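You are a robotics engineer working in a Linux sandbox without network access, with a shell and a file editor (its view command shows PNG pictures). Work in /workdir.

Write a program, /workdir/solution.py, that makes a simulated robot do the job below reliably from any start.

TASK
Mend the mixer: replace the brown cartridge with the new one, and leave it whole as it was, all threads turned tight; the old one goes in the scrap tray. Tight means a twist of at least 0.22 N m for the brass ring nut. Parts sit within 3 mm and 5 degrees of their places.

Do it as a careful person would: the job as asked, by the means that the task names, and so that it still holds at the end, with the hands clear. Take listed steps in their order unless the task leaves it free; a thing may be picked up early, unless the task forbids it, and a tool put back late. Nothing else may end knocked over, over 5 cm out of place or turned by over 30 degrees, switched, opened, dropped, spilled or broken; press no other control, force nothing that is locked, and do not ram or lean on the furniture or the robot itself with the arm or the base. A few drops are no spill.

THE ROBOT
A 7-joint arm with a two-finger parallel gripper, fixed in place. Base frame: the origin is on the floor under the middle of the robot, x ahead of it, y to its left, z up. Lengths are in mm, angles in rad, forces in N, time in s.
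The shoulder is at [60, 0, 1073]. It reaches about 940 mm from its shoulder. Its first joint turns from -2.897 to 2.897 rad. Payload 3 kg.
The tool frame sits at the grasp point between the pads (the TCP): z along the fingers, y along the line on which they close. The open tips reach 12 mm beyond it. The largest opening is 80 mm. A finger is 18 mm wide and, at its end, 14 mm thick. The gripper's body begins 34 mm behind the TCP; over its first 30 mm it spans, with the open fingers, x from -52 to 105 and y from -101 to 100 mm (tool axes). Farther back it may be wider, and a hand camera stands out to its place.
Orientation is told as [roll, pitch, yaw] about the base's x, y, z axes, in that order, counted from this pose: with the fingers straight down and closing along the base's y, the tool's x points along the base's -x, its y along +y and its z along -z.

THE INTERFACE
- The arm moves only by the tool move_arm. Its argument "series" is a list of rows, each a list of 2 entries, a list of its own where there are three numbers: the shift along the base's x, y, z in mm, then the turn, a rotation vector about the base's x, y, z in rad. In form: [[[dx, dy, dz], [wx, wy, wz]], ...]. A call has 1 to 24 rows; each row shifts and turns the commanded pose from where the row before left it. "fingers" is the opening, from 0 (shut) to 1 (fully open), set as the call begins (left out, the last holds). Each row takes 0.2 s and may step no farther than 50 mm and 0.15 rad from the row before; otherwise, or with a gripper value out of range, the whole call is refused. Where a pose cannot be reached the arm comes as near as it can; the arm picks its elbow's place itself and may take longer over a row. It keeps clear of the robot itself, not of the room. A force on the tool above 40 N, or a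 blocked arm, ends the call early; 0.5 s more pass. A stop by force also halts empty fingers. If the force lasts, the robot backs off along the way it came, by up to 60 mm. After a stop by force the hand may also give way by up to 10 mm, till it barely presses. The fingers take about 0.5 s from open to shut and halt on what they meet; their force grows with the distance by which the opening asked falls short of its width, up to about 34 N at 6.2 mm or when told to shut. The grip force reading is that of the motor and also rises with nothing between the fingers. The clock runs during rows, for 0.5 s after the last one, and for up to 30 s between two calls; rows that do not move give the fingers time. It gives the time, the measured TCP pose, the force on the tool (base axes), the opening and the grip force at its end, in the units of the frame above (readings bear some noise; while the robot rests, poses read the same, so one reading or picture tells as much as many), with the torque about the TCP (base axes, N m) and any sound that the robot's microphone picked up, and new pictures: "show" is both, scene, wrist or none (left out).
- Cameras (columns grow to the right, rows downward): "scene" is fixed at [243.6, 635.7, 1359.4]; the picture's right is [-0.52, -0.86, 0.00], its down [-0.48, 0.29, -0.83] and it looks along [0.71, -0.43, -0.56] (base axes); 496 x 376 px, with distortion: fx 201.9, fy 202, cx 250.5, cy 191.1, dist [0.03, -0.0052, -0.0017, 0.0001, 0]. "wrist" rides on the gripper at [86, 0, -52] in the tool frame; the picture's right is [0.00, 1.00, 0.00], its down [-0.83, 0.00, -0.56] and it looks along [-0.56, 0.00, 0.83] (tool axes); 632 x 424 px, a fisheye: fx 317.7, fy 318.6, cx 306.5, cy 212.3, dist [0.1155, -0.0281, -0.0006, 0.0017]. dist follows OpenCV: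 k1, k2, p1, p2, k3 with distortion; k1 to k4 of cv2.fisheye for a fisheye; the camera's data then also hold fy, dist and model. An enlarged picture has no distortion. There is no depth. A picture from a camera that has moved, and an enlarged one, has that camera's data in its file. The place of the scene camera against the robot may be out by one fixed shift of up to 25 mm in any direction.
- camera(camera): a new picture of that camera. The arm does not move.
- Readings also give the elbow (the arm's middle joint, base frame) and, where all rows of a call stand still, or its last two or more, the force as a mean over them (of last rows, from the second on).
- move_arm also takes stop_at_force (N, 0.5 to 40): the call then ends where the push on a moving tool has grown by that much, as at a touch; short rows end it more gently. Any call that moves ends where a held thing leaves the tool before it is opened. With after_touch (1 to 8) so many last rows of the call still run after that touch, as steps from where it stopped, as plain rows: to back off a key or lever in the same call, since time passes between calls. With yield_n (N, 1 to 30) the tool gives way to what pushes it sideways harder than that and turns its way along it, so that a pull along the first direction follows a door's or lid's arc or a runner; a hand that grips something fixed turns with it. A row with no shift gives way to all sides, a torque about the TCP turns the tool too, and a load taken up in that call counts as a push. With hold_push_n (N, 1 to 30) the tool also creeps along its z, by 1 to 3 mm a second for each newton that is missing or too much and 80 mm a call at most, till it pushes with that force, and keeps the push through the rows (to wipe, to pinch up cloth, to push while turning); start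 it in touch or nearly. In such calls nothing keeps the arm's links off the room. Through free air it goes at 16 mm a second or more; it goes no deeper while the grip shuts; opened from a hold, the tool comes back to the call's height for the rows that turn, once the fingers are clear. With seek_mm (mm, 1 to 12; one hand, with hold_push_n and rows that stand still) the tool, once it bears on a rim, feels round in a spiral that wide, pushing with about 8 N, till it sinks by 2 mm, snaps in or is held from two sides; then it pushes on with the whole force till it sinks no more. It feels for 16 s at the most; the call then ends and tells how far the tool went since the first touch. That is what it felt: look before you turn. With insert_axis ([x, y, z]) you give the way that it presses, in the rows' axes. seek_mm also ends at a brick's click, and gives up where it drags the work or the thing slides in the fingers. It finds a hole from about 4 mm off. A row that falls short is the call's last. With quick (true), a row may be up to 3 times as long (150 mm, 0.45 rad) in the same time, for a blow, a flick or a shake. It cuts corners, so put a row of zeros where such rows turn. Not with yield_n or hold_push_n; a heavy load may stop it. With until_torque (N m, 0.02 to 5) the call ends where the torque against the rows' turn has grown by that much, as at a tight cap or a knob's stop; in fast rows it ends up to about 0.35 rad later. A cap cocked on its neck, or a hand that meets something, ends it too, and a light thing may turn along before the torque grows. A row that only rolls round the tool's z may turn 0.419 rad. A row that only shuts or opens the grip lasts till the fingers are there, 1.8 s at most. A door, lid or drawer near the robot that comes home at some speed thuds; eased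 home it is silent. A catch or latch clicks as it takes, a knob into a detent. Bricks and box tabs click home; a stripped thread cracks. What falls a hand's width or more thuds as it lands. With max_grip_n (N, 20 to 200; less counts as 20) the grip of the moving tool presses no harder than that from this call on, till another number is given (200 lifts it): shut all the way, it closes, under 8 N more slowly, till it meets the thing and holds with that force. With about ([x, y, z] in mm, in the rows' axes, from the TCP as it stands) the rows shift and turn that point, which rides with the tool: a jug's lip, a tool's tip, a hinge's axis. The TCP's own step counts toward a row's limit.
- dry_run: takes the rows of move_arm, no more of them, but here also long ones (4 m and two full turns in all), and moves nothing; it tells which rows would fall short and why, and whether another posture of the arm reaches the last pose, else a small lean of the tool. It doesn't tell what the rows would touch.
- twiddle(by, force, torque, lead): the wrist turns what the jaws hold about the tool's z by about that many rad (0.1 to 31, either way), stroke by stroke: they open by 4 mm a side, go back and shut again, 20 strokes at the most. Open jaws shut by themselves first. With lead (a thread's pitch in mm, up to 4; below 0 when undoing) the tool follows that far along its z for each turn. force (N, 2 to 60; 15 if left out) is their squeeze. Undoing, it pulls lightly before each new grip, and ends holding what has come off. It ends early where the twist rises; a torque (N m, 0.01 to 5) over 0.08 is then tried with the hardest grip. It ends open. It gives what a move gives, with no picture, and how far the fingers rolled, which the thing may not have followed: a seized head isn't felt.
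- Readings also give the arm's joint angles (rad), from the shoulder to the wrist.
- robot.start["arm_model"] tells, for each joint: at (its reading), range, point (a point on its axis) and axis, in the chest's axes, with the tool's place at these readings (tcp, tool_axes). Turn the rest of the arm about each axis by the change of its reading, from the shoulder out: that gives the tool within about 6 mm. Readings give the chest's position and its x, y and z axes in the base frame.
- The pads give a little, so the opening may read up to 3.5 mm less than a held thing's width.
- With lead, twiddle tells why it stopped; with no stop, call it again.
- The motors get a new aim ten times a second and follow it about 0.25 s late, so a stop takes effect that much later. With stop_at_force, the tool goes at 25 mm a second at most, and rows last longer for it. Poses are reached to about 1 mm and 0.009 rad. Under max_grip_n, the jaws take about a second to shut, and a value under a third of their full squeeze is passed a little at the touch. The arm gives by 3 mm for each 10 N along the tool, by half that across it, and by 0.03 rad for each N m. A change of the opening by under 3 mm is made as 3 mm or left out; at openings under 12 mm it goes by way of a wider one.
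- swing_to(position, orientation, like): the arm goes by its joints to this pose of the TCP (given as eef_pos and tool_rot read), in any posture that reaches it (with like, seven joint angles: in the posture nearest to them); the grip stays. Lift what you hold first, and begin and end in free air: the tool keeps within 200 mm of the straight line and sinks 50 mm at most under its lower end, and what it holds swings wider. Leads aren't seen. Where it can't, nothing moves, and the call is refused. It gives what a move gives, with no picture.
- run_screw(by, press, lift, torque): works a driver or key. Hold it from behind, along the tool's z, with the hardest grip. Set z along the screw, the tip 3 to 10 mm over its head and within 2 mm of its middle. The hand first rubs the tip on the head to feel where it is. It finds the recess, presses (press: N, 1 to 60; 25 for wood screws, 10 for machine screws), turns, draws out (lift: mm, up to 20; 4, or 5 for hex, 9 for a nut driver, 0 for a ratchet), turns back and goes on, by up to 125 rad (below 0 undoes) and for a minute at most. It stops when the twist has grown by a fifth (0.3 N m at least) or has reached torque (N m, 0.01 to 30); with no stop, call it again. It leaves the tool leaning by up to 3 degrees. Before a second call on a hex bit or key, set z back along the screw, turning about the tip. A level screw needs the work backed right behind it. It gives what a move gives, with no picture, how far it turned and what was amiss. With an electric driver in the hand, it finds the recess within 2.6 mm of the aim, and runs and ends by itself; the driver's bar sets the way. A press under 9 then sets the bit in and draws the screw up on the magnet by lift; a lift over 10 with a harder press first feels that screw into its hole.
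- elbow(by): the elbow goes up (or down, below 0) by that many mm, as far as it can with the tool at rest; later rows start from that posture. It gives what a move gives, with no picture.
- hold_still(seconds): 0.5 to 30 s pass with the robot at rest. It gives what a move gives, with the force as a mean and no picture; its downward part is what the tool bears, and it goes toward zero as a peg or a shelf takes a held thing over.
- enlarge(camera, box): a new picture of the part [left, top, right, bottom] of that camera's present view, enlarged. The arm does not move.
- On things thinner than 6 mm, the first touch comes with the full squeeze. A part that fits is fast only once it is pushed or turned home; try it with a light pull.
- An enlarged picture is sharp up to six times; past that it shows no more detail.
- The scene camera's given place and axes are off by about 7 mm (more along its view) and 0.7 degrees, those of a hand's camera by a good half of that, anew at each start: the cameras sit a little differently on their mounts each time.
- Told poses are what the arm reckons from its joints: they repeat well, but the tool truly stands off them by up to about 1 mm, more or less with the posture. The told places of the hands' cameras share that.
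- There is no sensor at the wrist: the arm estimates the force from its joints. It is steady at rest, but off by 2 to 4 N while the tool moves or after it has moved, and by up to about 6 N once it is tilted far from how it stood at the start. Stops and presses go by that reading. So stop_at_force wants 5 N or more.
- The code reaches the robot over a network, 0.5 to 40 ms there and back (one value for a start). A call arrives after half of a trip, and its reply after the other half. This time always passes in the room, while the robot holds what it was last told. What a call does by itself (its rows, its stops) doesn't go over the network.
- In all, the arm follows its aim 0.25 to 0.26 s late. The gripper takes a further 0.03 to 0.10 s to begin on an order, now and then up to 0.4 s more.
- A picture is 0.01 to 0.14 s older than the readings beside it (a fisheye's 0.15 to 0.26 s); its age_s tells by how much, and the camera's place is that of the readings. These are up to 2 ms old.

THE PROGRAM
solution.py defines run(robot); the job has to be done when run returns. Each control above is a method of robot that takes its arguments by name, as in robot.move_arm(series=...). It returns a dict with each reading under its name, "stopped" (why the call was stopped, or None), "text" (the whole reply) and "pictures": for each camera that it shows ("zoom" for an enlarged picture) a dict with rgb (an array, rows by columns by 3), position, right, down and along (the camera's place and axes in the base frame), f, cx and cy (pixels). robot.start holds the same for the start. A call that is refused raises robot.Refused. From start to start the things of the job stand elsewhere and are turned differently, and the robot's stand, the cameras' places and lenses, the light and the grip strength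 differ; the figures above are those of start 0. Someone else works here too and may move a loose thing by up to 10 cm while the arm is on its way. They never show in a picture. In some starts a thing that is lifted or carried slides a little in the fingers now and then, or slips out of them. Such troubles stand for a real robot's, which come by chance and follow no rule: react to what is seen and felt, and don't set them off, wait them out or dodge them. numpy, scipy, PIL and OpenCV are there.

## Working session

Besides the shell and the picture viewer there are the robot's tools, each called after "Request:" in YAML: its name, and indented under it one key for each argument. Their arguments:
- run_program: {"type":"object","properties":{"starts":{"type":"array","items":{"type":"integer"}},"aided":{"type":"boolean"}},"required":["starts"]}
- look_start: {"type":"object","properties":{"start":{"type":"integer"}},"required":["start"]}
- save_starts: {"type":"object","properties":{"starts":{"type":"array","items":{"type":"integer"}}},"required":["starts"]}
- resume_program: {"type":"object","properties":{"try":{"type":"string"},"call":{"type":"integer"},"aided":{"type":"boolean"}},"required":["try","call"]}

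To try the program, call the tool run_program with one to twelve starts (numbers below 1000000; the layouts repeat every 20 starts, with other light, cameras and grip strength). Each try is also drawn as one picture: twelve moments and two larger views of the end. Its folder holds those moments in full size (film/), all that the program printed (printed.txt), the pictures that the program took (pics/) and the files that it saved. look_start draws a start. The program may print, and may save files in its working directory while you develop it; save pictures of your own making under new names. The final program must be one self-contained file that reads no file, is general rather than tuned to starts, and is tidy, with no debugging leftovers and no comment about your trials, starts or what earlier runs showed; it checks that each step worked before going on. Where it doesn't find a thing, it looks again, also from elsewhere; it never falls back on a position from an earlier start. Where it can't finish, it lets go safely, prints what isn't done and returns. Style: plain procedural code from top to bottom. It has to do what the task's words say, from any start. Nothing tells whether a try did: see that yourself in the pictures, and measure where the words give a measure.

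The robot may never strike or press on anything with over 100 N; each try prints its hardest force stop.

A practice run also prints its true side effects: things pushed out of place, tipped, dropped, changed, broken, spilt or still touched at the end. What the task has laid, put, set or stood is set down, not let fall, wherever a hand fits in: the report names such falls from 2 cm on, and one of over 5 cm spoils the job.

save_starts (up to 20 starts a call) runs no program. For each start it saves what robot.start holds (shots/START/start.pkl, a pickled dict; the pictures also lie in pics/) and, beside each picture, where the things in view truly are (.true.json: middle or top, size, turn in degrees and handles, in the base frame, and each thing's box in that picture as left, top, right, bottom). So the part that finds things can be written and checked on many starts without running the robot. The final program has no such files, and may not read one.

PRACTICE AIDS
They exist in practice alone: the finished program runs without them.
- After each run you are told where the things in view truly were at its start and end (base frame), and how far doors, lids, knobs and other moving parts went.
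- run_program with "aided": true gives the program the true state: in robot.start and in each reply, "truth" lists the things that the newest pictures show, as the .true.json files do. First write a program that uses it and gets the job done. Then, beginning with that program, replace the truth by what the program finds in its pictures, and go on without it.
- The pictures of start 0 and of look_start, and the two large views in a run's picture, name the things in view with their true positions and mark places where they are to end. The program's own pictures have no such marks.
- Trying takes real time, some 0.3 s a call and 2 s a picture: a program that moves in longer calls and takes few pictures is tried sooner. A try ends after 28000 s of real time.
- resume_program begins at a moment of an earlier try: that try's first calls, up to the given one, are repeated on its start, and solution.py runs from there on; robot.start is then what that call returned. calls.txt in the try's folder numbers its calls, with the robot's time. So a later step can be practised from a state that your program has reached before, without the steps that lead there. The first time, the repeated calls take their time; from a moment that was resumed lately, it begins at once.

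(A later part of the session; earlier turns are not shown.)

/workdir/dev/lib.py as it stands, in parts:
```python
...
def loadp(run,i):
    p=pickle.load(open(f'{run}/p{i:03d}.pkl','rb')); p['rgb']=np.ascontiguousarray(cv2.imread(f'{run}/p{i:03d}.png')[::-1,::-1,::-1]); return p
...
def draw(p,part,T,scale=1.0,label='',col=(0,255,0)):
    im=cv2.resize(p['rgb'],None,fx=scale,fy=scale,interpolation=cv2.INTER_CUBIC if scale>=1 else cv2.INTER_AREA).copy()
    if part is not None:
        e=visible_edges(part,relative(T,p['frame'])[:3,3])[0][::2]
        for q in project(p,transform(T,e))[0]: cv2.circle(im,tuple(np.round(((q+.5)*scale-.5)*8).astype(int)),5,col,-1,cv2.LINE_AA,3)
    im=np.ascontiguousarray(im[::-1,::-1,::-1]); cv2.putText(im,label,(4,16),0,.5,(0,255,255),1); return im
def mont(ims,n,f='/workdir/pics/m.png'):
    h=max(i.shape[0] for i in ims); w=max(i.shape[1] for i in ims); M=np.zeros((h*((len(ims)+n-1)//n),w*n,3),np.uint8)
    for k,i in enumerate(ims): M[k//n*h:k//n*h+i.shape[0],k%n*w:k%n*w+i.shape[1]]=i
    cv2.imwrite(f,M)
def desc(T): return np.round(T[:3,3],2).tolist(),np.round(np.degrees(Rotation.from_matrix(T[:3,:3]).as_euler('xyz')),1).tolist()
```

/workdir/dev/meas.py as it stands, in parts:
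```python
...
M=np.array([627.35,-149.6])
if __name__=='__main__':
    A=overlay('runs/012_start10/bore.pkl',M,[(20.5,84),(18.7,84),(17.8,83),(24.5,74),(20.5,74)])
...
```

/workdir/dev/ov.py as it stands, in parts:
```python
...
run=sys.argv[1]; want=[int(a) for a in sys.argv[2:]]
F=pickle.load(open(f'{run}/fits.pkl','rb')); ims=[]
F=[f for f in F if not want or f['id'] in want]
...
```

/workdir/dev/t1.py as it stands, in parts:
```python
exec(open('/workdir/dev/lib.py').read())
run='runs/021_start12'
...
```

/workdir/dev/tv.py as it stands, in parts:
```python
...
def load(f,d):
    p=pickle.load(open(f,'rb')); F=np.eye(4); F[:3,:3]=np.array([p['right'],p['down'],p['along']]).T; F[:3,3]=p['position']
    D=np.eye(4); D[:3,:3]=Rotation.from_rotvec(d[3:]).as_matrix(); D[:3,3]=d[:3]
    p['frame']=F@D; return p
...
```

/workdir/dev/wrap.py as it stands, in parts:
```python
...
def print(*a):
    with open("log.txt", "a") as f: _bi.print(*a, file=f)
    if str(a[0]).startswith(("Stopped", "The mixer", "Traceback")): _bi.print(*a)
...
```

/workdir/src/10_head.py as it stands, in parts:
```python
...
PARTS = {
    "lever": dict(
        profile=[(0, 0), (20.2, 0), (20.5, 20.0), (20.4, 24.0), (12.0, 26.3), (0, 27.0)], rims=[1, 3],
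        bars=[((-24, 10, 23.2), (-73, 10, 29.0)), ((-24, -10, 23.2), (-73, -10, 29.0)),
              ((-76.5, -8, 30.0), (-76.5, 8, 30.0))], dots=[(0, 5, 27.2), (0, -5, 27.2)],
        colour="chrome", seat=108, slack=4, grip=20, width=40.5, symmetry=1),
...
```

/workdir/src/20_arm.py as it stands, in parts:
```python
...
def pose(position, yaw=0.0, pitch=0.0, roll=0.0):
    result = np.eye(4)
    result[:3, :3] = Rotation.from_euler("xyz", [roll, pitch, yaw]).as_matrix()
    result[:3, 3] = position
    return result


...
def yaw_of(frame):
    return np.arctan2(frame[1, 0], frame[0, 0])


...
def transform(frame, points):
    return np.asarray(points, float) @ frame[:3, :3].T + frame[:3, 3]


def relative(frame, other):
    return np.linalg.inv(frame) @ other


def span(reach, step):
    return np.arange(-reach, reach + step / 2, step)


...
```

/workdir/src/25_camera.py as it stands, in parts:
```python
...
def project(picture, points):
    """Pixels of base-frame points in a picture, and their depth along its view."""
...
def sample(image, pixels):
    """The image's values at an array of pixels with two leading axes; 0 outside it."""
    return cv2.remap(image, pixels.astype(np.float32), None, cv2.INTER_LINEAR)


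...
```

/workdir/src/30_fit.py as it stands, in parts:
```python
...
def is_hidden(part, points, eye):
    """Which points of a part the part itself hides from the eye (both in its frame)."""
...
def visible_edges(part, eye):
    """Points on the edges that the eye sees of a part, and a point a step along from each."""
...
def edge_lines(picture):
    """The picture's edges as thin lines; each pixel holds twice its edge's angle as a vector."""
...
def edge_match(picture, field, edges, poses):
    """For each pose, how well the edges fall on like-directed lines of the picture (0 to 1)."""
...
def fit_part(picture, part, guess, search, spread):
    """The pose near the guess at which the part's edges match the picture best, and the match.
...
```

View /workdir/pics/m.png

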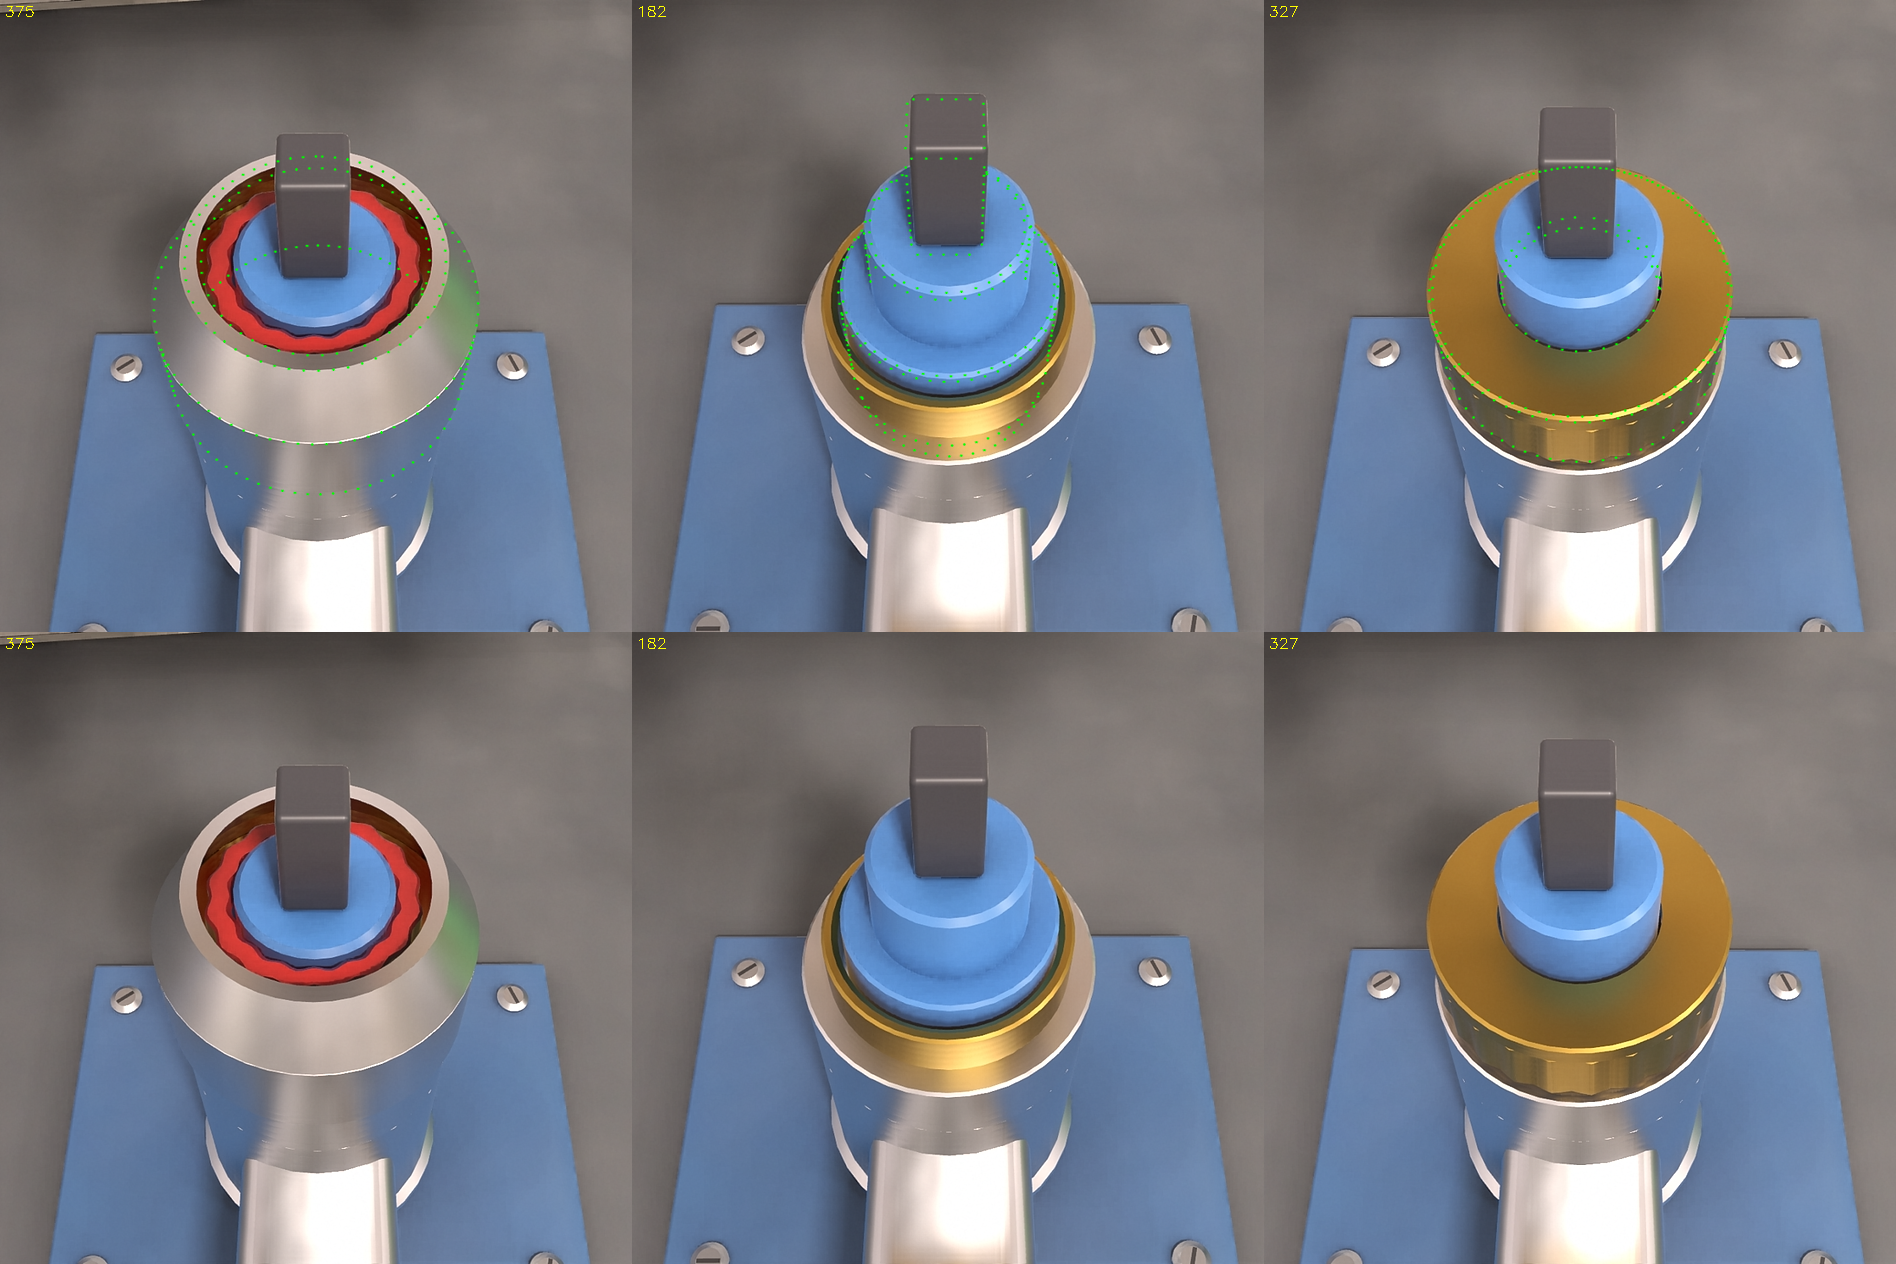

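```bash
cd /workdir && cat > dev/tune.py <<'E'
exec(open('/workdir/dev/lib.py').read())
def collect(runs):
    out=[]
    for run in runs:
        if not os.path.exists(f'{run}/fits.pkl'): continue
        for f in pickle.load(open(f'{run}/fits.pkl','rb')):
            p=pickle.load(open(f"{run}/p{f['id']:03d}.pkl",'rb')); rel=relative(p['mixer'],f['place'])
            kind='hand' if f['spread'][2]==3 else 'mixer' if f['spread'][2]==20 else 'bench'
            out.append(dict(f,run=run,kind=kind,rel=rel,mixer=p['mixer']))
    return out
def tune(part,data,rims=None,ret=False):
    prof=np.array(part['profile'],float); F=[]
    for p,T in data:
        s=max(1,0.12*p['f']/project(p,T[:3,3])[1]); F.append(cv2.GaussianBlur(edge_lines(p),(0,0),s)*s*2.5)
    res={}
    for k in rims or part['rims']:
        one=dict(part,rims=[k],bars=[],boxes=[],dots=[]); sc=0
        drs=span(.6,.05); dzs=span(1.6,.1)
        for (p,T),f in zip(data,F):
            e=visible_edges(one,relative(T,p['frame'])[:3,3]); e=e[:,abs(e[0,:,2]-prof[k,1])+abs(e[1,:,2]-prof[k,1])<1e-6]
            if e.shape[1]<5: continue
            P=np.array([T@np.array([[1+a/prof[k,0],0,0,0],[0,1+a/prof[k,0],0,0],[0,0,1,b],[0,0,0,1]]) for a in drs for b in dzs])
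            sc=sc+edge_match(p,f,e,P).reshape(len(drs),len(dzs))/len(data)
        if np.ndim(sc)==0: continue
        i,j=np.unravel_index(sc.argmax(),sc.shape); j0=len(dzs)//2
        res[k]=(np.round(prof[k]+[drs[i],dzs[j]],2).tolist(),sc.max().round(2),sc[len(drs)//2,j0].round(2))
    return res
if __name__=='__main__':
    A=collect(sorted(glob.glob('runs/02[01]_*')))
    for name in PARTS:
        print('==',name,[PARTS[name]['profile'][k] for k in PARTS[name]['rims']])
        for kind in ('mixer','hand','bench'):
            for f in A:
                if f['name']==name and f['kind']==kind and kind!='bench': print('  ',kind,f['run'][5:],f['id'],desc(f['rel']),round(f['match'],2))
E
python dev/tune.py | cut -c1-150
```

```text
== lever [(20.2, 0), (20.4, 24.0)]
   mixer 021_start15 354 ([-0.04, 0.16, 108.13], [-0.0, -0.1, -2.4]) 0.6
   hand 021_start12 37 ([-18.74, 379.65, 144.51], [0.2, -1.1, -0.1]) 0.55
   hand 021_start14 37 ([1.53, 160.34, 144.63], [0.0, -1.2, -0.0]) 0.47
   hand 021_start15 37 ([0.07, 160.74, 144.17], [-0.1, 0.0, 1.3]) 0.38
   hand 021_start15 336 ([1.25, -1.23, 144.83], [-0.2, -1.0, 1.9]) 0.39
   hand 021_start3 37 ([40.58, 159.99, 144.83], [0.3, 0.6, 0.9]) 0.42
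== dome [(24.2, 0), (26.2, 0), (26.2, 20.0), (19.9, 31.0), (17.4, 31.0)]
   mixer 021_start12 375 ([-0.66, 0.16, 76.88], [0.1, -1.1, -0.0]) 0.6
   mixer 021_start12 406 ([-0.86, 0.18, 76.95], [0.1, -1.0, -0.0]) 0.6
   mixer 021_start12 428 ([-0.49, 0.26, 76.76], [0.1, -1.1, -0.0]) 0.59
   mixer 021_start12 451 ([-0.88, 0.02, 76.88], [0.1, -1.0, -0.0]) 0.6
   mixer 021_start12 474 ([-0.7, 0.24, 77.01], [0.1, -1.0, -0.0]) 0.6
   mixer 021_start14 389 ([-0.58, 0.01, 76.79], [-0.0, -0.9, 0.0]) 0.6
   mixer 021_start14 410 ([-0.54, -0.07, 76.63], [0.0, -0.9, -0.0]) 0.59
   mixer 021_start14 434 ([-0.73, 0.02, 76.5], [0.0, -0.9, -0.0]) 0.6
   mixer 021_start14 456 ([-0.84, -0.1, 76.86], [0.0, -0.9, -0.0]) 0.6
   mixer 021_start14 478 ([-0.65, 0.02, 76.79], [-0.0, -0.9, 0.0]) 0.6
   mixer 021_start15 55 ([7.62, -0.19, 61.64], [-0.2, 0.0, -0.0]) 0.45
   mixer 021_start15 325 ([-0.45, 0.17, 76.33], [-0.0, -0.9, 0.0]) 0.57
   hand 021_start12 49 ([-160.72, 439.15, 147.88], [-0.1, -0.8, 0.1]) 0.78
   hand 021_start12 357 ([-0.4, 0.2, 147.33], [0.0, -0.7, 0.4]) 0.73
   hand 021_start12 383 ([-0.57, -0.17, 145.11], [0.1, -0.7, 0.3]) 0.7
   hand 021_start12 414 ([0.3, 0.23, 144.73], [0.1, -0.7, 0.1]) 0.72
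   hand 021_start12 436 ([-0.38, 0.3, 144.5], [0.1, -0.7, 0.0]) 0.71
   hand 021_start12 459 ([0.52, 0.59, 145.83], [0.2, -0.7, 0.0]) 0.71
   hand 021_start14 49 ([-1.6, 260.25, 147.58], [0.0, -0.5, -0.1]) 0.66
   hand 021_start14 367 ([-0.82, -1.23, 147.27], [0.1, -0.5, 0.3]) 0.62
   hand 021_start14 397 ([-0.12, -0.31, 144.64], [0.1, -0.2, 0.0]) 0.6
   hand 021_start14 418 ([-0.55, -0.59, 145.23], [0.1, -0.5, 0.1]) 0.6
   hand 021_start14 442 ([-0.36, -0.57, 145.19], [0.2, -0.5, -0.1]) 0.61
   hand 021_start14 464 ([0.58, -0.16, 144.75], [0.1, -0.5, -0.1]) 0.61
   hand 021_start15 49 ([-0.76, 260.73, 147.64], [-0.2, -0.6, 0.4]) 0.53
   hand 021_start15 311 ([-0.36, 0.78, 145.96], [-0.1, -0.6, -0.3]) 0.54
   hand 021_start3 49 ([-0.09, 280.16, 146.13], [0.1, -0.4, 0.3]) 0.62
== ring [(12.8, 0), (16.8, 0), (16.8, 9.5), (16.3, 10), (13.45, 10), (12.7, 9.3)]
   mixer 020_start3 54 ([0.67, -0.13, 91.36], [-0.3, 0.4, -0.2]) 0.53
   mixer 021_start12 56 ([0.56, 0.01, 91.91], [-0.1, 0.3, 0.3]) 0.62
   mixer 021_start12 346 ([0.5, -0.01, 91.96], [-0.1, 0.3, 0.3]) 0.63
   mixer 021_start14 56 ([0.9, -0.3, 92.01], [-0.1, 0.3, 0.4]) 0.55
   mixer 021_start14 356 ([1.06, -0.05, 92.11], [-0.2, 0.2, -0.0]) 0.54
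   mixer 021_start15 64 ([1.06, 0.47, 91.62], [-0.1, 0.2, 0.0]) 0.55
   mixer 021_start15 300 ([0.35, -0.48, 92.01], [0.0, 0.5, -0.2]) 0.54
   mixer 021_start3 56 ([0.94, 0.11, 91.96], [-0.1, 0.3, -0.3]) 0.53
   hand 021_start12 64 ([-39.54, -139.77, 150.68], [-0.3, -0.2, -0.1]) 0.68
   hand 021_start12 338 ([0.26, -0.37, 151.17], [-0.0, -0.1, -0.0]) 0.71
   hand 021_start14 64 ([-78.59, -300.24, 151.59], [0.2, -0.2, -0.1]) 0.64
   hand 021_start14 348 ([0.75, -0.67, 151.53], [0.2, -0.2, 0.9]) 0.62
   hand 021_start15 72 ([-39.27, 280.42, 151.03], [0.2, 0.1, -0.0]) 0.62
   hand 021_start15 292 ([0.87, 0.32, 146.9], [0.1, 0.2, 0.1]) 0.57
   hand 021_start3 64 ([-98.35, 280.26, 151.22], [0.2, -0.1, 0.6]) 0.58
== nut [(23.6, 0), (23.9, 15.3), (23.3, 16), (12.6, 16), (12.6, 13)]
   mixer 021_start12 327 ([-0.68, 0.16, 77.78], [0.1, -0.1, -0.0]) 0.69
   mixer 021_start14 123 ([-0.12, -0.23, 82.0], [0.2, -0.2, -0.0]) 0.65
   mixer 021_start14 337 ([-0.18, 0.16, 77.5], [0.1, -0.2, -0.0]) 0.62
   mixer 021_start15 281 ([-0.12, 0.02, 77.07], [-0.1, -0.0, 0.0]) 0.6
   mixer 021_start3 116 ([0.11, 0.24, 81.71], [-0.1, -0.3, 0.0]) 0.17
   hand 021_start12 114 ([-20.34, 480.35, 147.81], [0.0, 0.1, 0.0]) 0.76
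   hand 021_start12 226 ([-1.67, -0.85, 149.19], [-0.2, 0.0, -0.1]) 0.72
   hand 021_start14 134 ([-80.08, 320.7, 147.08], [-0.0, 0.1, 0.0]) 0.72
   hand 021_start14 256 ([0.12, -0.25, 149.82], [0.0, 0.1, 0.0]) 0.66
   hand 021_start15 122 ([-100.17, 360.07, 147.95], [-0.5, -0.5, 0.4]) 0.71
   hand 021_start15 211 ([-0.87, 0.57, 149.02], [-0.4, 0.1, 0.1]) 0.65
== old cartridge [(17.0, 0), (17.5, 6.0), (17.5, 30.3), (16.9, 31), (12.2, 45.3), (11.4, 46)]
   mixer 021_start3 133 ([-2.24, -0.09, 52.77], [0.0, 0.0, 0.0]) 0.25
   mixer 021_start3 142 ([-2.14, -0.1, 52.31], [0.0, 0.0, 0.0]) 0.25
   mixer 021_start3 151 ([-0.05, 0.06, 48.78], [-0.1, -0.0, 0.0]) 0.23
   mixer 021_start3 160 ([-2.6, -0.08, 52.87], [0.0, -0.0, -0.0]) 0.25
   mixer 021_start3 169 ([-6.93, 0.07, 61.94], [-0.0, -0.1, 0.0]) 0.28
   hand 021_start12 133 ([-40.99, -64.31, 219.78], [-0.1, 0.1, 0.4]) 0.41
   hand 021_start14 147 ([-31.75, -172.14, 120.14], [0.1, -0.9, 0.0]) 0.39
   hand 021_start15 135 ([-41.12, -177.62, 119.79], [0.1, -3.2, -0.1]) 0.36
== new cartridge [(17.0, 0), (17.5, 6.0), (17.5, 30.3), (16.9, 31), (12.2, 45.3), (11.4, 46)]
   mixer 020_start3 173 ([0.3, -0.1, 60.24], [-0.2, -1.1, 0.0]) 0.48
   mixer 020_start3 203 ([0.23, 0.0, 60.09], [-0.0, -1.2, 0.0]) 0.48
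   mixer 020_start3 231 ([0.43, 0.28, 60.15], [-0.0, -1.2, 0.0]) 0.47
   mixer 020_start3 261 ([-1.01, -0.46, 60.27], [-0.6, 0.8, -0.0]) 0.47
   mixer 020_start3 291 ([-1.12, -0.25, 60.11], [-0.6, 0.8, -0.0]) 0.48
   mixer 021_start12 182 ([-0.69, -0.25, 60.58], [0.1, -0.1, -0.0]) 0.65
   mixer 021_start12 215 ([-0.28, -0.09, 60.46], [0.1, -0.2, -0.0]) 0.65
   mixer 021_start14 193 ([-0.98, -0.43, 60.53], [0.1, -0.2, -0.0]) 0.6
   mixer 021_start14 217 ([-0.8, -0.05, 60.7], [0.1, -0.2, -0.0]) 0.62
   mixer 021_start14 245 ([-0.05, 0.05, 60.18], [0.1, -0.4, -0.0]) 0.61
   mixer 021_start15 184 ([-0.12, -0.24, 59.99], [0.1, -0.2, -0.0]) 0.57
   hand 021_start12 158 ([-0.12, -0.46, 105.74], [0.4, 0.3, 0.3]) 0.47
   hand 021_start12 190 ([1.38, 0.02, 103.45], [0.0, -0.3, 0.0]) 0.51
   hand 021_start14 173 ([-0.31, -0.34, 105.29], [0.3, 0.2, -0.4]) 0.43
   hand 021_start14 201 ([0.48, -0.47, 103.25], [0.9, 0.9, 0.2]) 0.46
   hand 021_start14 225 ([0.62, -0.21, 102.58], [0.0, -0.1, 0.0]) 0.46
   hand 021_start15 160 ([-0.79, 0.13, 105.25], [-0.2, -0.1, 0.3]) 0.42
```

```bash
cd /workdir && cat > dev/t2.py <<'E'
exec(open('/workdir/dev/tune.py').read().split("if __name__")[0])
A=collect(sorted(glob.glob('runs/02[01]_*')))
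for name in ('dome','new cartridge','nut','ring','lever'):
    part=PARTS[name]; print('==',name)
    for run in sorted({f['run'] for f in A}):
        d=[(loadp(f['run'],f['id']),f['mixer']@pose([0,0,part['seat']],yaw_of(f['rel']))) for f in A if f['run']==run and f['name']==name and f['kind']=='mixer' and abs(f['rel'][2,3]-part['seat']-1)<2.5]
        if d:
            r=tune(part,d); print(run[5:],len(d),'  '.join(f"{k}:{part['profile'][k]}->{v[0]} {v[1]}" for k,v in r.items()))
E
python dev/t2.py; grep -v "^      #" runs/021_start15/log.txt | cut -c1-170 | sed -n '/take_off dome/,/take_off ring/p'
```

```text
== dome
021_start12 5 0:(24.2, 0)->[24.8, 1.6] -0.04  1:(26.2, 0)->[26.25, 0.5] 0.17  2:(26.2, 20.0)->[26.5, 20.7] 0.62  3:(19.9, 31.0)->[20.4, 32.1] 0.63  4:(17.4, 31.0)->[17.8, 32.1] 0.67
021_start14 5 0:(24.2, 0)->[23.6, -1.6] -0.04  1:(26.2, 0)->[26.3, 1.1] 0.3  2:(26.2, 20.0)->[26.5, 21.0] 0.64  3:(19.9, 31.0)->[20.35, 32.5] 0.66  4:(17.4, 31.0)->[17.7, 32.3] 0.76
021_start15 1 0:(24.2, 0)->[24.8, 1.4] -0.05  1:(26.2, 0)->[26.3, 1.0] 0.15  2:(26.2, 20.0)->[26.45, 20.9] 0.59  3:(19.9, 31.0)->[20.35, 32.2] 0.63  4:(17.4, 31.0)->[17.7, 32.1] 0.71
== new cartridge
020_start3 5 1:(17.0, 0)->[17.6, -1.2] 0.28  3:(17.5, 6.0)->[16.9, 7.6] 0.14  4:(17.5, 30.3)->[17.35, 31.1] 0.67  5:(16.9, 31)->[17.35, 31.1] 0.69  7:(12.2, 45.3)->[12.4, 46.6] 0.53  8:(11.4, 46)->[11.35, 47.6] 0.35
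021_start12 2 1:(17.0, 0)->[17.35, -1.4] 0.32  3:(17.5, 6.0)->[16.9, 7.6] 0.23  4:(17.5, 30.3)->[17.35, 31.4] 0.64  5:(16.9, 31)->[17.35, 31.4] 0.65  7:(12.2, 45.3)->[12.3, 46.9] 0.44  8:(11.4, 46)->[12.0, 46.3] 0.34
021_start14 3 1:(17.0, 0)->[17.55, 0.2] 0.29  3:(17.5, 6.0)->[16.95, 7.6] 0.12  4:(17.5, 30.3)->[17.45, 31.6] 0.56  5:(16.9, 31)->[17.45, 31.6] 0.56  7:(12.2, 45.3)->[12.5, 46.9] 0.42  8:(11.4, 46)->[11.4, 47.6] 0.3
021_start15 1 1:(17.0, 0)->[17.2, -1.6] 0.29  3:(17.5, 6.0)->[17.05, 7.6] 0.14  4:(17.5, 30.3)->[17.05, 31.0] 0.54  5:(16.9, 31)->[17.05, 31.0] 0.56  7:(12.2, 45.3)->[12.1, 46.7] 0.38  8:(11.4, 46)->[12.0, 46.6] 0.36
== nut
021_start12 1 1:(23.6, 0)->[24.2, -1.6] 0.53  2:(23.9, 15.3)->[24.05, 16.0] 0.75  3:(23.3, 16)->[23.6, 16.7] 0.69  4:(12.6, 16)->[12.95, 16.5] 0.44  5:(12.6, 13)->[13.1, 14.6] 0.1
021_start14 1 1:(23.6, 0)->[24.2, -1.1] 0.88  2:(23.9, 15.3)->[24.0, 16.5] 0.69  3:(23.3, 16)->[23.9, 16.4] 0.66  4:(12.6, 16)->[13.0, 17.2] 0.42  5:(12.6, 13)->[13.1, 14.5] 0.09
021_start15 1 1:(23.6, 0)->[24.2, -1.3] 0.89  2:(23.9, 15.3)->[23.9, 16.2] 0.78  3:(23.3, 16)->[23.9, 16.2] 0.79  4:(12.6, 16)->[12.9, 16.8] 0.36  5:(12.6, 13)->[12.95, 13.5] 0.07
== ring
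020_start3 1 0:(12.8, 0)->[13.4, 1.1] 0.02  1:(16.8, 0)->[16.55, 0.3] 0.65  2:(16.8, 9.5)->[16.6, 9.7] 0.62  3:(16.3, 10)->[16.6, 9.8] 0.63  4:(13.45, 10)->[13.3, 10.4] 0.58  5:(12.7, 9.3)->[13.3, 10.4] 0.58
021_start12 2 0:(12.8, 0)->[13.4, 0.4] 0.01  1:(16.8, 0)->[16.6, 0.7] 0.78  2:(16.8, 9.5)->[16.6, 10.1] 0.74  3:(16.3, 10)->[16.6, 10.1] 0.75  4:(13.45, 10)->[13.3, 10.8] 0.66  5:(12.7, 9.3)->[13.3, 10.8] 0.66
021_start14 2 0:(12.8, 0)->[13.3, 1.1] -0.0  1:(16.8, 0)->[16.35, 1.0] 0.57  2:(16.8, 9.5)->[16.55, 10.8] 0.51  3:(16.3, 10)->[16.55, 10.8] 0.51  4:(13.45, 10)->[13.2, 11.5] 0.48  5:(12.7, 9.3)->[12.95, 10.9] 0.4
021_start15 2 0:(12.8, 0)->[12.45, 1.6] -0.01  1:(16.8, 0)->[17.1, 1.5] 0.33  2:(16.8, 9.5)->[16.2, 10.2] 0.32  3:(16.3, 10)->[16.1, 10.3] 0.33  4:(13.45, 10)->[12.9, 10.8] 0.34  5:(12.7, 9.3)->[12.9, 10.7] 0.34
021_start3 1 0:(12.8, 0)->[12.2, -0.3] 0.0  1:(16.8, 0)->[16.45, 1.1] 0.59  2:(16.8, 9.5)->[16.55, 10.6] 0.61  3:(16.3, 10)->[16.55, 10.6] 0.6  4:(13.45, 10)->[13.25, 11.2] 0.53  5:(12.7, 9.3)->[13.1, 10.9] 0.46
== lever
021_start15 1 1:(20.2, 0)->[20.55, -1.3] 0.22  3:(20.4, 24.0)->[20.4, 24.1] 0.72
===== take_off dome
  choose_grip(dome, <[0.0, 0.0, 74.0] [0.0, 0.0, 0.0]>) -> <[0.0, 0.0, 93.0] [0.0, 0.0, 0.0]> [#41 cpu 0.0]
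  grip(dome, <[0.0, 0.0, 93.0] [0.0, 0.0, 0.0]>) -> True [#45 cpu 0.0]
  pick_up(dome) -> 0.00 [#47 cpu 0.0]
  choose_spot(dome) -> <[0.0, 260.0, 0.0] [0.0, 0.0, 0.0]> [#47 cpu 0.1]
    fit p049 dome <[-0.8, 260.7, 147.6] [-0.2, -0.6, 0.4]> match 0.53
  pose_in_hand(dome, 0.00) -> <[-1.0, 0.2, -18.3] [-0.1, -0.6, 0.0]> TRUE [-1.0, 260.9, 146.2] yaw 0 tilt 0 [#49 cpu 0.6]
      world <[-0.8, 260.7, 147.6] [-0.2, -0.6, 0.4]>
  set_down(dome, <[0.0, 260.0, 0.0] [0.0, 0.0, 0.0]>, <[-1.0, 0.2, -18.3] [-0.1, -0.6, 0.0]>) -> False [#52 cpu 0.0]
  park(dome, 0.00) -> False [#52 cpu 0.7]
    fit p055 dome <[7.6, -0.2, 61.6] [-0.2, 0.0, -0.0]> match 0.45
    share 0.30
  inspect(dome, <[0.0, 0.0, 74.0] [0.0, 0.0, 0.0]>) -> None TRUE [50.0, 256.0, 0.2] yaw 0 tilt 0 [#55 cpu 0.6]
  part_candidates(., dome) -> (<[68.6, -1.7, 0.0] [0.0, 0.0, 0.0]>, <[47.6, 251.6, 0.0] [0.0, 0.0, 0.0]>, <[80.4, 278.4, 0.0] [0.0, 0.0, 0.0]>) [#57 cpu 0.0]
    fit p058 dome <[63.6, -1.6, 0.0] [0.0, 0.0, 0.0]> match 0.23
    share 0.16
  inspect(dome, <[68.6, -1.7, 0.0] [0.0, 0.0, 0.0]>) -> None TRUE [50.0, 256.0, 0.2] yaw 0 tilt 0 [#58 cpu 0.4]
    fit p059 dome <[51.6, 256.3, 0.0] [0.0, 0.0, 0.0]> match 0.43
    share 1.00
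  inspect(dome, <[47.6, 251.6, 0.0] [0.0, 0.0, 0.0]>) -> <[51.6, 256.3, 0.0] [0.0, 0.0, 0.0]> TRUE [50.0, 256.0, 0.2] yaw 0 tilt 0 [#59 cpu 0.4]
    fit p061 dome <[50.8, 256.8, 0.0] [0.0, 0.0, 0.0]> match 0.38
    share 1.00
  inspect(dome, <[51.6, 256.3, 0.0] [0.0, 0.0, 0.0]>) -> <[50.8, 256.8, 0.0] [0.0, 0.0, 0.0]> TRUE [50.0, 256.0, 0.2] yaw 0 tilt 0 [#61 cpu 0.4]
  search_for(dome) -> <[50.8, 256.8, 0.0] [0.0, 0.0, 0.0]> [#61 cpu 1.2]
  locate(dome) -> <[50.8, 256.8, 0.0] [0.0, 0.0, 0.0]> TRUE [50.0, 256.0, 0.2] yaw 0 tilt 0 [#61 cpu 1.8]
  take_off(dome) -> None [#61 cpu 2.5]
===== take_off ring
```

```bash
cd /workdir && cat > dev/ba.py <<'E'
exec(open('/workdir/dev/tune.py').read().split("if __name__")[0])
from scipy.sparse import lil_matrix
def strength(p):
    im=cv2.GaussianBlur(np.sqrt(p['rgb'].astype(np.float32)),(0,0),1.2); return cv2.Sobel(im,-1,1,0),cv2.Sobel(im,-1,0,1)
def ring_pts(part,r,z,ang):
    c,d=part.get('lobes',(0,0)); rr=r*(1-d*np.cos(c*ang)); return np.stack([rr*np.cos(ang),rr*np.sin(ang),0*ang+z],-1)
def bundle(A,models,rounds=4,win=(0.7,0.5,0.35,0.3),verbose=True):
    # A: items with name, kind, run, place ; models: name->dict(profile, rims, mixer_rims)
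    runs=sorted({f['run'] for f in A}); x=[]; idx={}
    def add(key,v): idx[key]=np.arange(len(x),len(x)+len(v)); x.extend(v)
    for n,m in models.items():
        for k in m['rims']: add((n,k),m['profile'][k])
    for r in runs: add(r,[0,0,0])
    for i,f in enumerate(A):
        f['p']=loadp(f['run'],f['id']); f['g']=strength(f['p'])
        key=f.get('group',i)
        f['key']=('pose',key)
        if f['key'] not in idx: add(f['key'],[0,0,0,0])
    x=np.array(x,float); x0=x.copy()
    def T_of(f,x):
        d=x[idx[f['key']]]; o=x[idx[f['run']]]; part=PARTS[f['name']]
        if f['kind']=='mixer': return f['mixer']@pose([o[0]+d[0],o[1]+d[1],part['seat']+o[2]],yaw_of(f['rel']))
        if f['kind']=='bench': return f['mixer']@pose([f['at'][0]+d[0],f['at'][1]+d[1],o[2]],yaw_of(f['rel']))
        return pose(f['p']['hand'][:3,:3]@d[:3]+f['place'][:3,3],yaw_of(f['place']))
    for it in range(rounds):
        obs=[]
        for f in A:
            m=models[f['m']]; T=T_of(f,x); p=f['p']; prof=np.array(m['profile'],float)
            for k in m['rims']: prof[k]=x[idx[f['m'],k]]
            part=dict(PARTS[f['name']],profile=[tuple(a) for a in prof]); eye=relative(T,p['frame'])[:3,3]
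            sc=p['f']/project(p,T[:3,3])[1]
            for k in m['rims']:
                if f['kind']=='mixer' and k not in m.get('on_mixer',m['rims']): continue
                ang=np.linspace(0,2*np.pi,90,endpoint=False); P=ring_pts(part,*prof[k],ang); ang=ang[~is_hidden(part,P,eye)]
                if len(ang)<3: continue
                a=project(p,transform(T,ring_pts(part,*prof[k],ang)))[0]; b=project(p,transform(T,ring_pts(part,*prof[k],ang+.01)))[0]
                t=(b-a)/np.linalg.norm(b-a,axis=1)[:,None]; n=t[:,::-1]*[1,-1]
                s=np.linspace(-1,1,41)*win[it]*sc; Q=a[:,None]+n[:,None]*s[None,:,None]
                gx,gy=sample(f['g'][0],Q),sample(f['g'][1],Q); gn=np.linalg.norm(gx*n[:,None,:1]+gy*n[:,None,1:],axis=2); gt=np.linalg.norm(gx*t[:,None,:1]+gy*t[:,None,1:],axis=2)
                j=gn.argmax(1); r=np.arange(len(j)); ok=(j>0)&(j<40)&(gn[r,j]>1.2)&(gn[r,j]>3*gt[r,j])
                if ok.sum()>2: obs.append((f,k,ang[ok],Q[r,j][ok],n[ok],sc))
        def res(x):
            R=[]
            for f,k,ang,Q,n,sc in obs:
                a=project(f['p'],transform(T_of(f,x),ring_pts(PARTS[f['name']],*x[idx[f['m'],k]],ang)))[0]; R.append(((a-Q)*n).sum(1)/sc/0.15/3)
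            for key,I in idx.items():
                if key in runs: R.append(x[I]/0.5)
                elif key[0]=='pose':
                    f=next(f for f in A if f['key']==key); R.append(x[I]/({'mixer':0.3,'bench':10,'hand':5}[f['kind']]))
                else: R.append((x[I]-x0[I])/2)
            return np.concatenate(R)
        N=len(res(x)); S=lil_matrix((N,len(x))); o=0
        for f,k,ang,Q,n,sc in obs:
            for I in (idx[f['m'],k],idx[f['key']],idx[f['run']]): S[o:o+len(ang),I]=1
            o+=len(ang)
        for key,I in idx.items():
            for i in I: S[o,i]=1; o+=1
        x=least_squares(res,x,jac_sparsity=S,loss='soft_l1',f_scale=0.3,max_nfev=12,x_scale=1.0,diff_step=None).x
    for key,I in idx.items():
        if key in runs or key[0]!='pose': print(key,x[I].round(2),sum(len(o[2]) for o in obs if (o[0]['m'],o[1])==key))
    for f in A: f['T']=T_of(f,x)
    return x,idx
if __name__=='__main__':
    A=collect(sorted(glob.glob('runs/021_*')))
    models={'dome':dict(profile=[(24.2,0),(26.3,0.5),(26.5,20.9),(20.4,32.1),(17.7,32.1),(24.2,18)],rims=[1,2,3,4]),
      'cart':dict(profile=[(0,0),(17,0),(17,6),(17.5,6),(17.5,30.6),(16.8,31.5),(12.2,31.5),(12.2,46),(11.4,47),(0,47)],rims=[1,3,4,5,7,8],on_mixer=[4,5,7,8]),
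      'nut':dict(profile=[(20.8,0),(24,-.5),(24,15.8),(23.4,16.5),(12.9,16.5),(12.6,13),(20.8,13)],rims=[1,2,3,4]),
      'ring':dict(profile=[(12.8,0),(16.6,0.5),(16.6,10),(16.3,10.5),(13.3,10.5),(12.7,9.8)],rims=[1,2,4]),
      }
    B=[]
    for f in A:
        f['m']='cart' if 'cartridge' in f['name'] else f['name']
        if f['m'] not in models or f['match']<0.35: continue
        if f['kind']=='mixer' and abs(f['rel'][2,3]-PARTS[f['name']]['seat']-1)>2.5: continue
        if f['kind']=='bench':
            if abs(f['rel'][2,3])>1: continue
            f['at']=f['rel'][:2,3]
            for g in B:
                if g['kind']=='bench' and g['run']==f['run'] and g['name']==f['name'] and np.linalg.norm(g['at']-f['at'])<3 and abs(g['id']-f['id'])<9: f['group']=g['group']; f['at']=g['at']; break
        f.setdefault('group',len(B)); B.append(f)
    print(len(B)); x,idx=bundle(B,models)
    for f in B:
        t=f['p']['truth'].get({"dome":"chrome dome","ring":"red limit ring","nut":"brass ring nut","old cartridge":"brown cartridge","new cartridge":"cartridge"}[f['name']])
        if t and f['kind']=='hand': print(f['run'][5:],f['id'],f['name'],(f['T'][:3,3]-[*t['centre'][:2],t['foot_top_z'][0]]).round(1))
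E
time python dev/ba.py
```

```text
95
('dome', 1) [26.3   0.39] 639
('dome', 2) [26.55 20.31] 1136
('dome', 3) [20.43 31.86] 1395
('dome', 4) [17.81 31.8 ] 1688
('cart', 1) [17.51  1.86] 823
('cart', 3) [17.71  5.6 ] 247
('cart', 4) [17.51 30.37] 1639
('cart', 5) [17.08 31.45] 1373
('cart', 7) [12.5 46. ] 1729
('cart', 8) [11.56 47.2 ] 1301
('nut', 1) [23.82  0.77] 428
('nut', 2) [24.   16.01] 1037
('nut', 3) [23.55 16.73] 1151
('nut', 4) [12.94 16.69] 1229
('ring', 1) [16.6   0.47] 626
('ring', 2) [16.62 10.01] 995
('ring', 4) [13.33 10.63] 980
runs/021_start12 [0.08 0.06 0.19] 0
runs/021_start14 [ 0.3  -0.05  0.24] 0
runs/021_start15 [ 0.5  -0.   -0.36] 0
runs/021_start3 [ 0.41  0.1  -0.02] 0
021_start12 49 dome [-0.8  0.7  2.1]
021_start12 64 ring [0.8 0.7 0.7]
021_start12 114 nut [-0.   0.9  0.3]
021_start12 133 old cartridge [-0.9  0.1  1. ]
021_start12 158 new cartridge [-1.6  0.8 -0.6]
021_start12 190 new cartridge [-1.2  0.4 -0.2]
021_start12 226 nut [ 0.4  0.7 -0.2]
021_start12 338 ring [0.7 0.2 0.1]
021_start12 357 dome [-0.5  0.6  1.6]
021_start12 383 dome [-0.6  0.2  2.4]
021_start12 414 dome [-0.7  0.7  1.9]
021_start12 436 dome [-0.5  0.7  1.8]
021_start12 459 dome [-0.5  1.   2. ]
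021_start14 49 dome [-1.5 -1.   1.4]
021_start14 64 ring [-0.6  0.7  0.4]
021_start14 134 nut [ 0.1 -0.4 -0.4]
021_start14 147 old cartridge [-1.2  0.5 -0.3]
021_start14 173 new cartridge [-1.1  0.   0.3]
021_start14 201 new cartridge [-1.9  0.   0.6]
021_start14 225 new cartridge [-1.6 -0.5 -0.4]
021_start14 256 nut [0.3 1.3 0.4]
021_start14 348 ring [-0.3  1.1  0.4]
021_start14 367 dome [-1.5  0.2  1.2]
021_start14 397 dome [-1.4 -0.6  1.4]
021_start14 418 dome [-1.8 -0.2  2.2]
021_start14 442 dome [-1.5 -0.   1.1]
021_start14 464 dome [-1.2 -0.   1.7]
021_start15 49 dome [ 0.2 -0.1  1.8]
021_start15 72 ring [-0.6  1.2  0.6]
021_start15 122 nut [-0.4  1.3  0.8]
021_start15 135 old cartridge [-0.3  0.1 -1.1]
021_start15 160 new cartridge [-0.2 -0.7 -0.7]
021_start15 211 nut [ 0.3  1.7 -0.3]
021_start15 292 ring [-0.1  0.9 -0.4]
021_start15 311 dome [ 0.1 -0.1  1.1]
021_start3 49 dome [ 1.1 -0.6  2.3]
021_start3 64 ring [0.9 0.6 0.2]
real	0m12.427s
user	0m15.754s
sys	0m0.913s
```

```bash
cd /workdir && cat > dev/t1.py <<'E'
exec(open('/workdir/dev/tune.py').read().split("if __name__")[0])
A=collect(['runs/021_start12'])
part=dict(PARTS['dome'],profile=[(24.2,0),(26.3,0.4),(26.55,20.3),(20.4,31.85),(17.8,31.8),(24.2,18)],rims=[1,2,3,4])
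ims=[];im2=[]
for f in A:
    if f['name']=='dome' and f['id'] in (357,349,375):
        p=loadp(f['run'],f['id']); T,m=fit_part(p,part,f['guess'],f['search'].astype(float),f['spread']); print(f['id'],desc(relative(f['mixer'],T)),m)
        ims.append(draw(p,part,T,1.0,str(f['id']))); im2.append(draw(p,None,T))
mont(ims+im2,3)
E
python dev/t1.py
```

```text
349 ([-158.11, 440.73, 0.0], [0.0, 0.0, -0.0]) 0.8789292873768191
357 ([0.36, 0.22, 145.93], [0.0, 0.0, 0.4]) 0.800387296059496
375 ([0.08, 0.14, 74.27], [0.0, -0.0, -0.0]) 0.754161535175038
```

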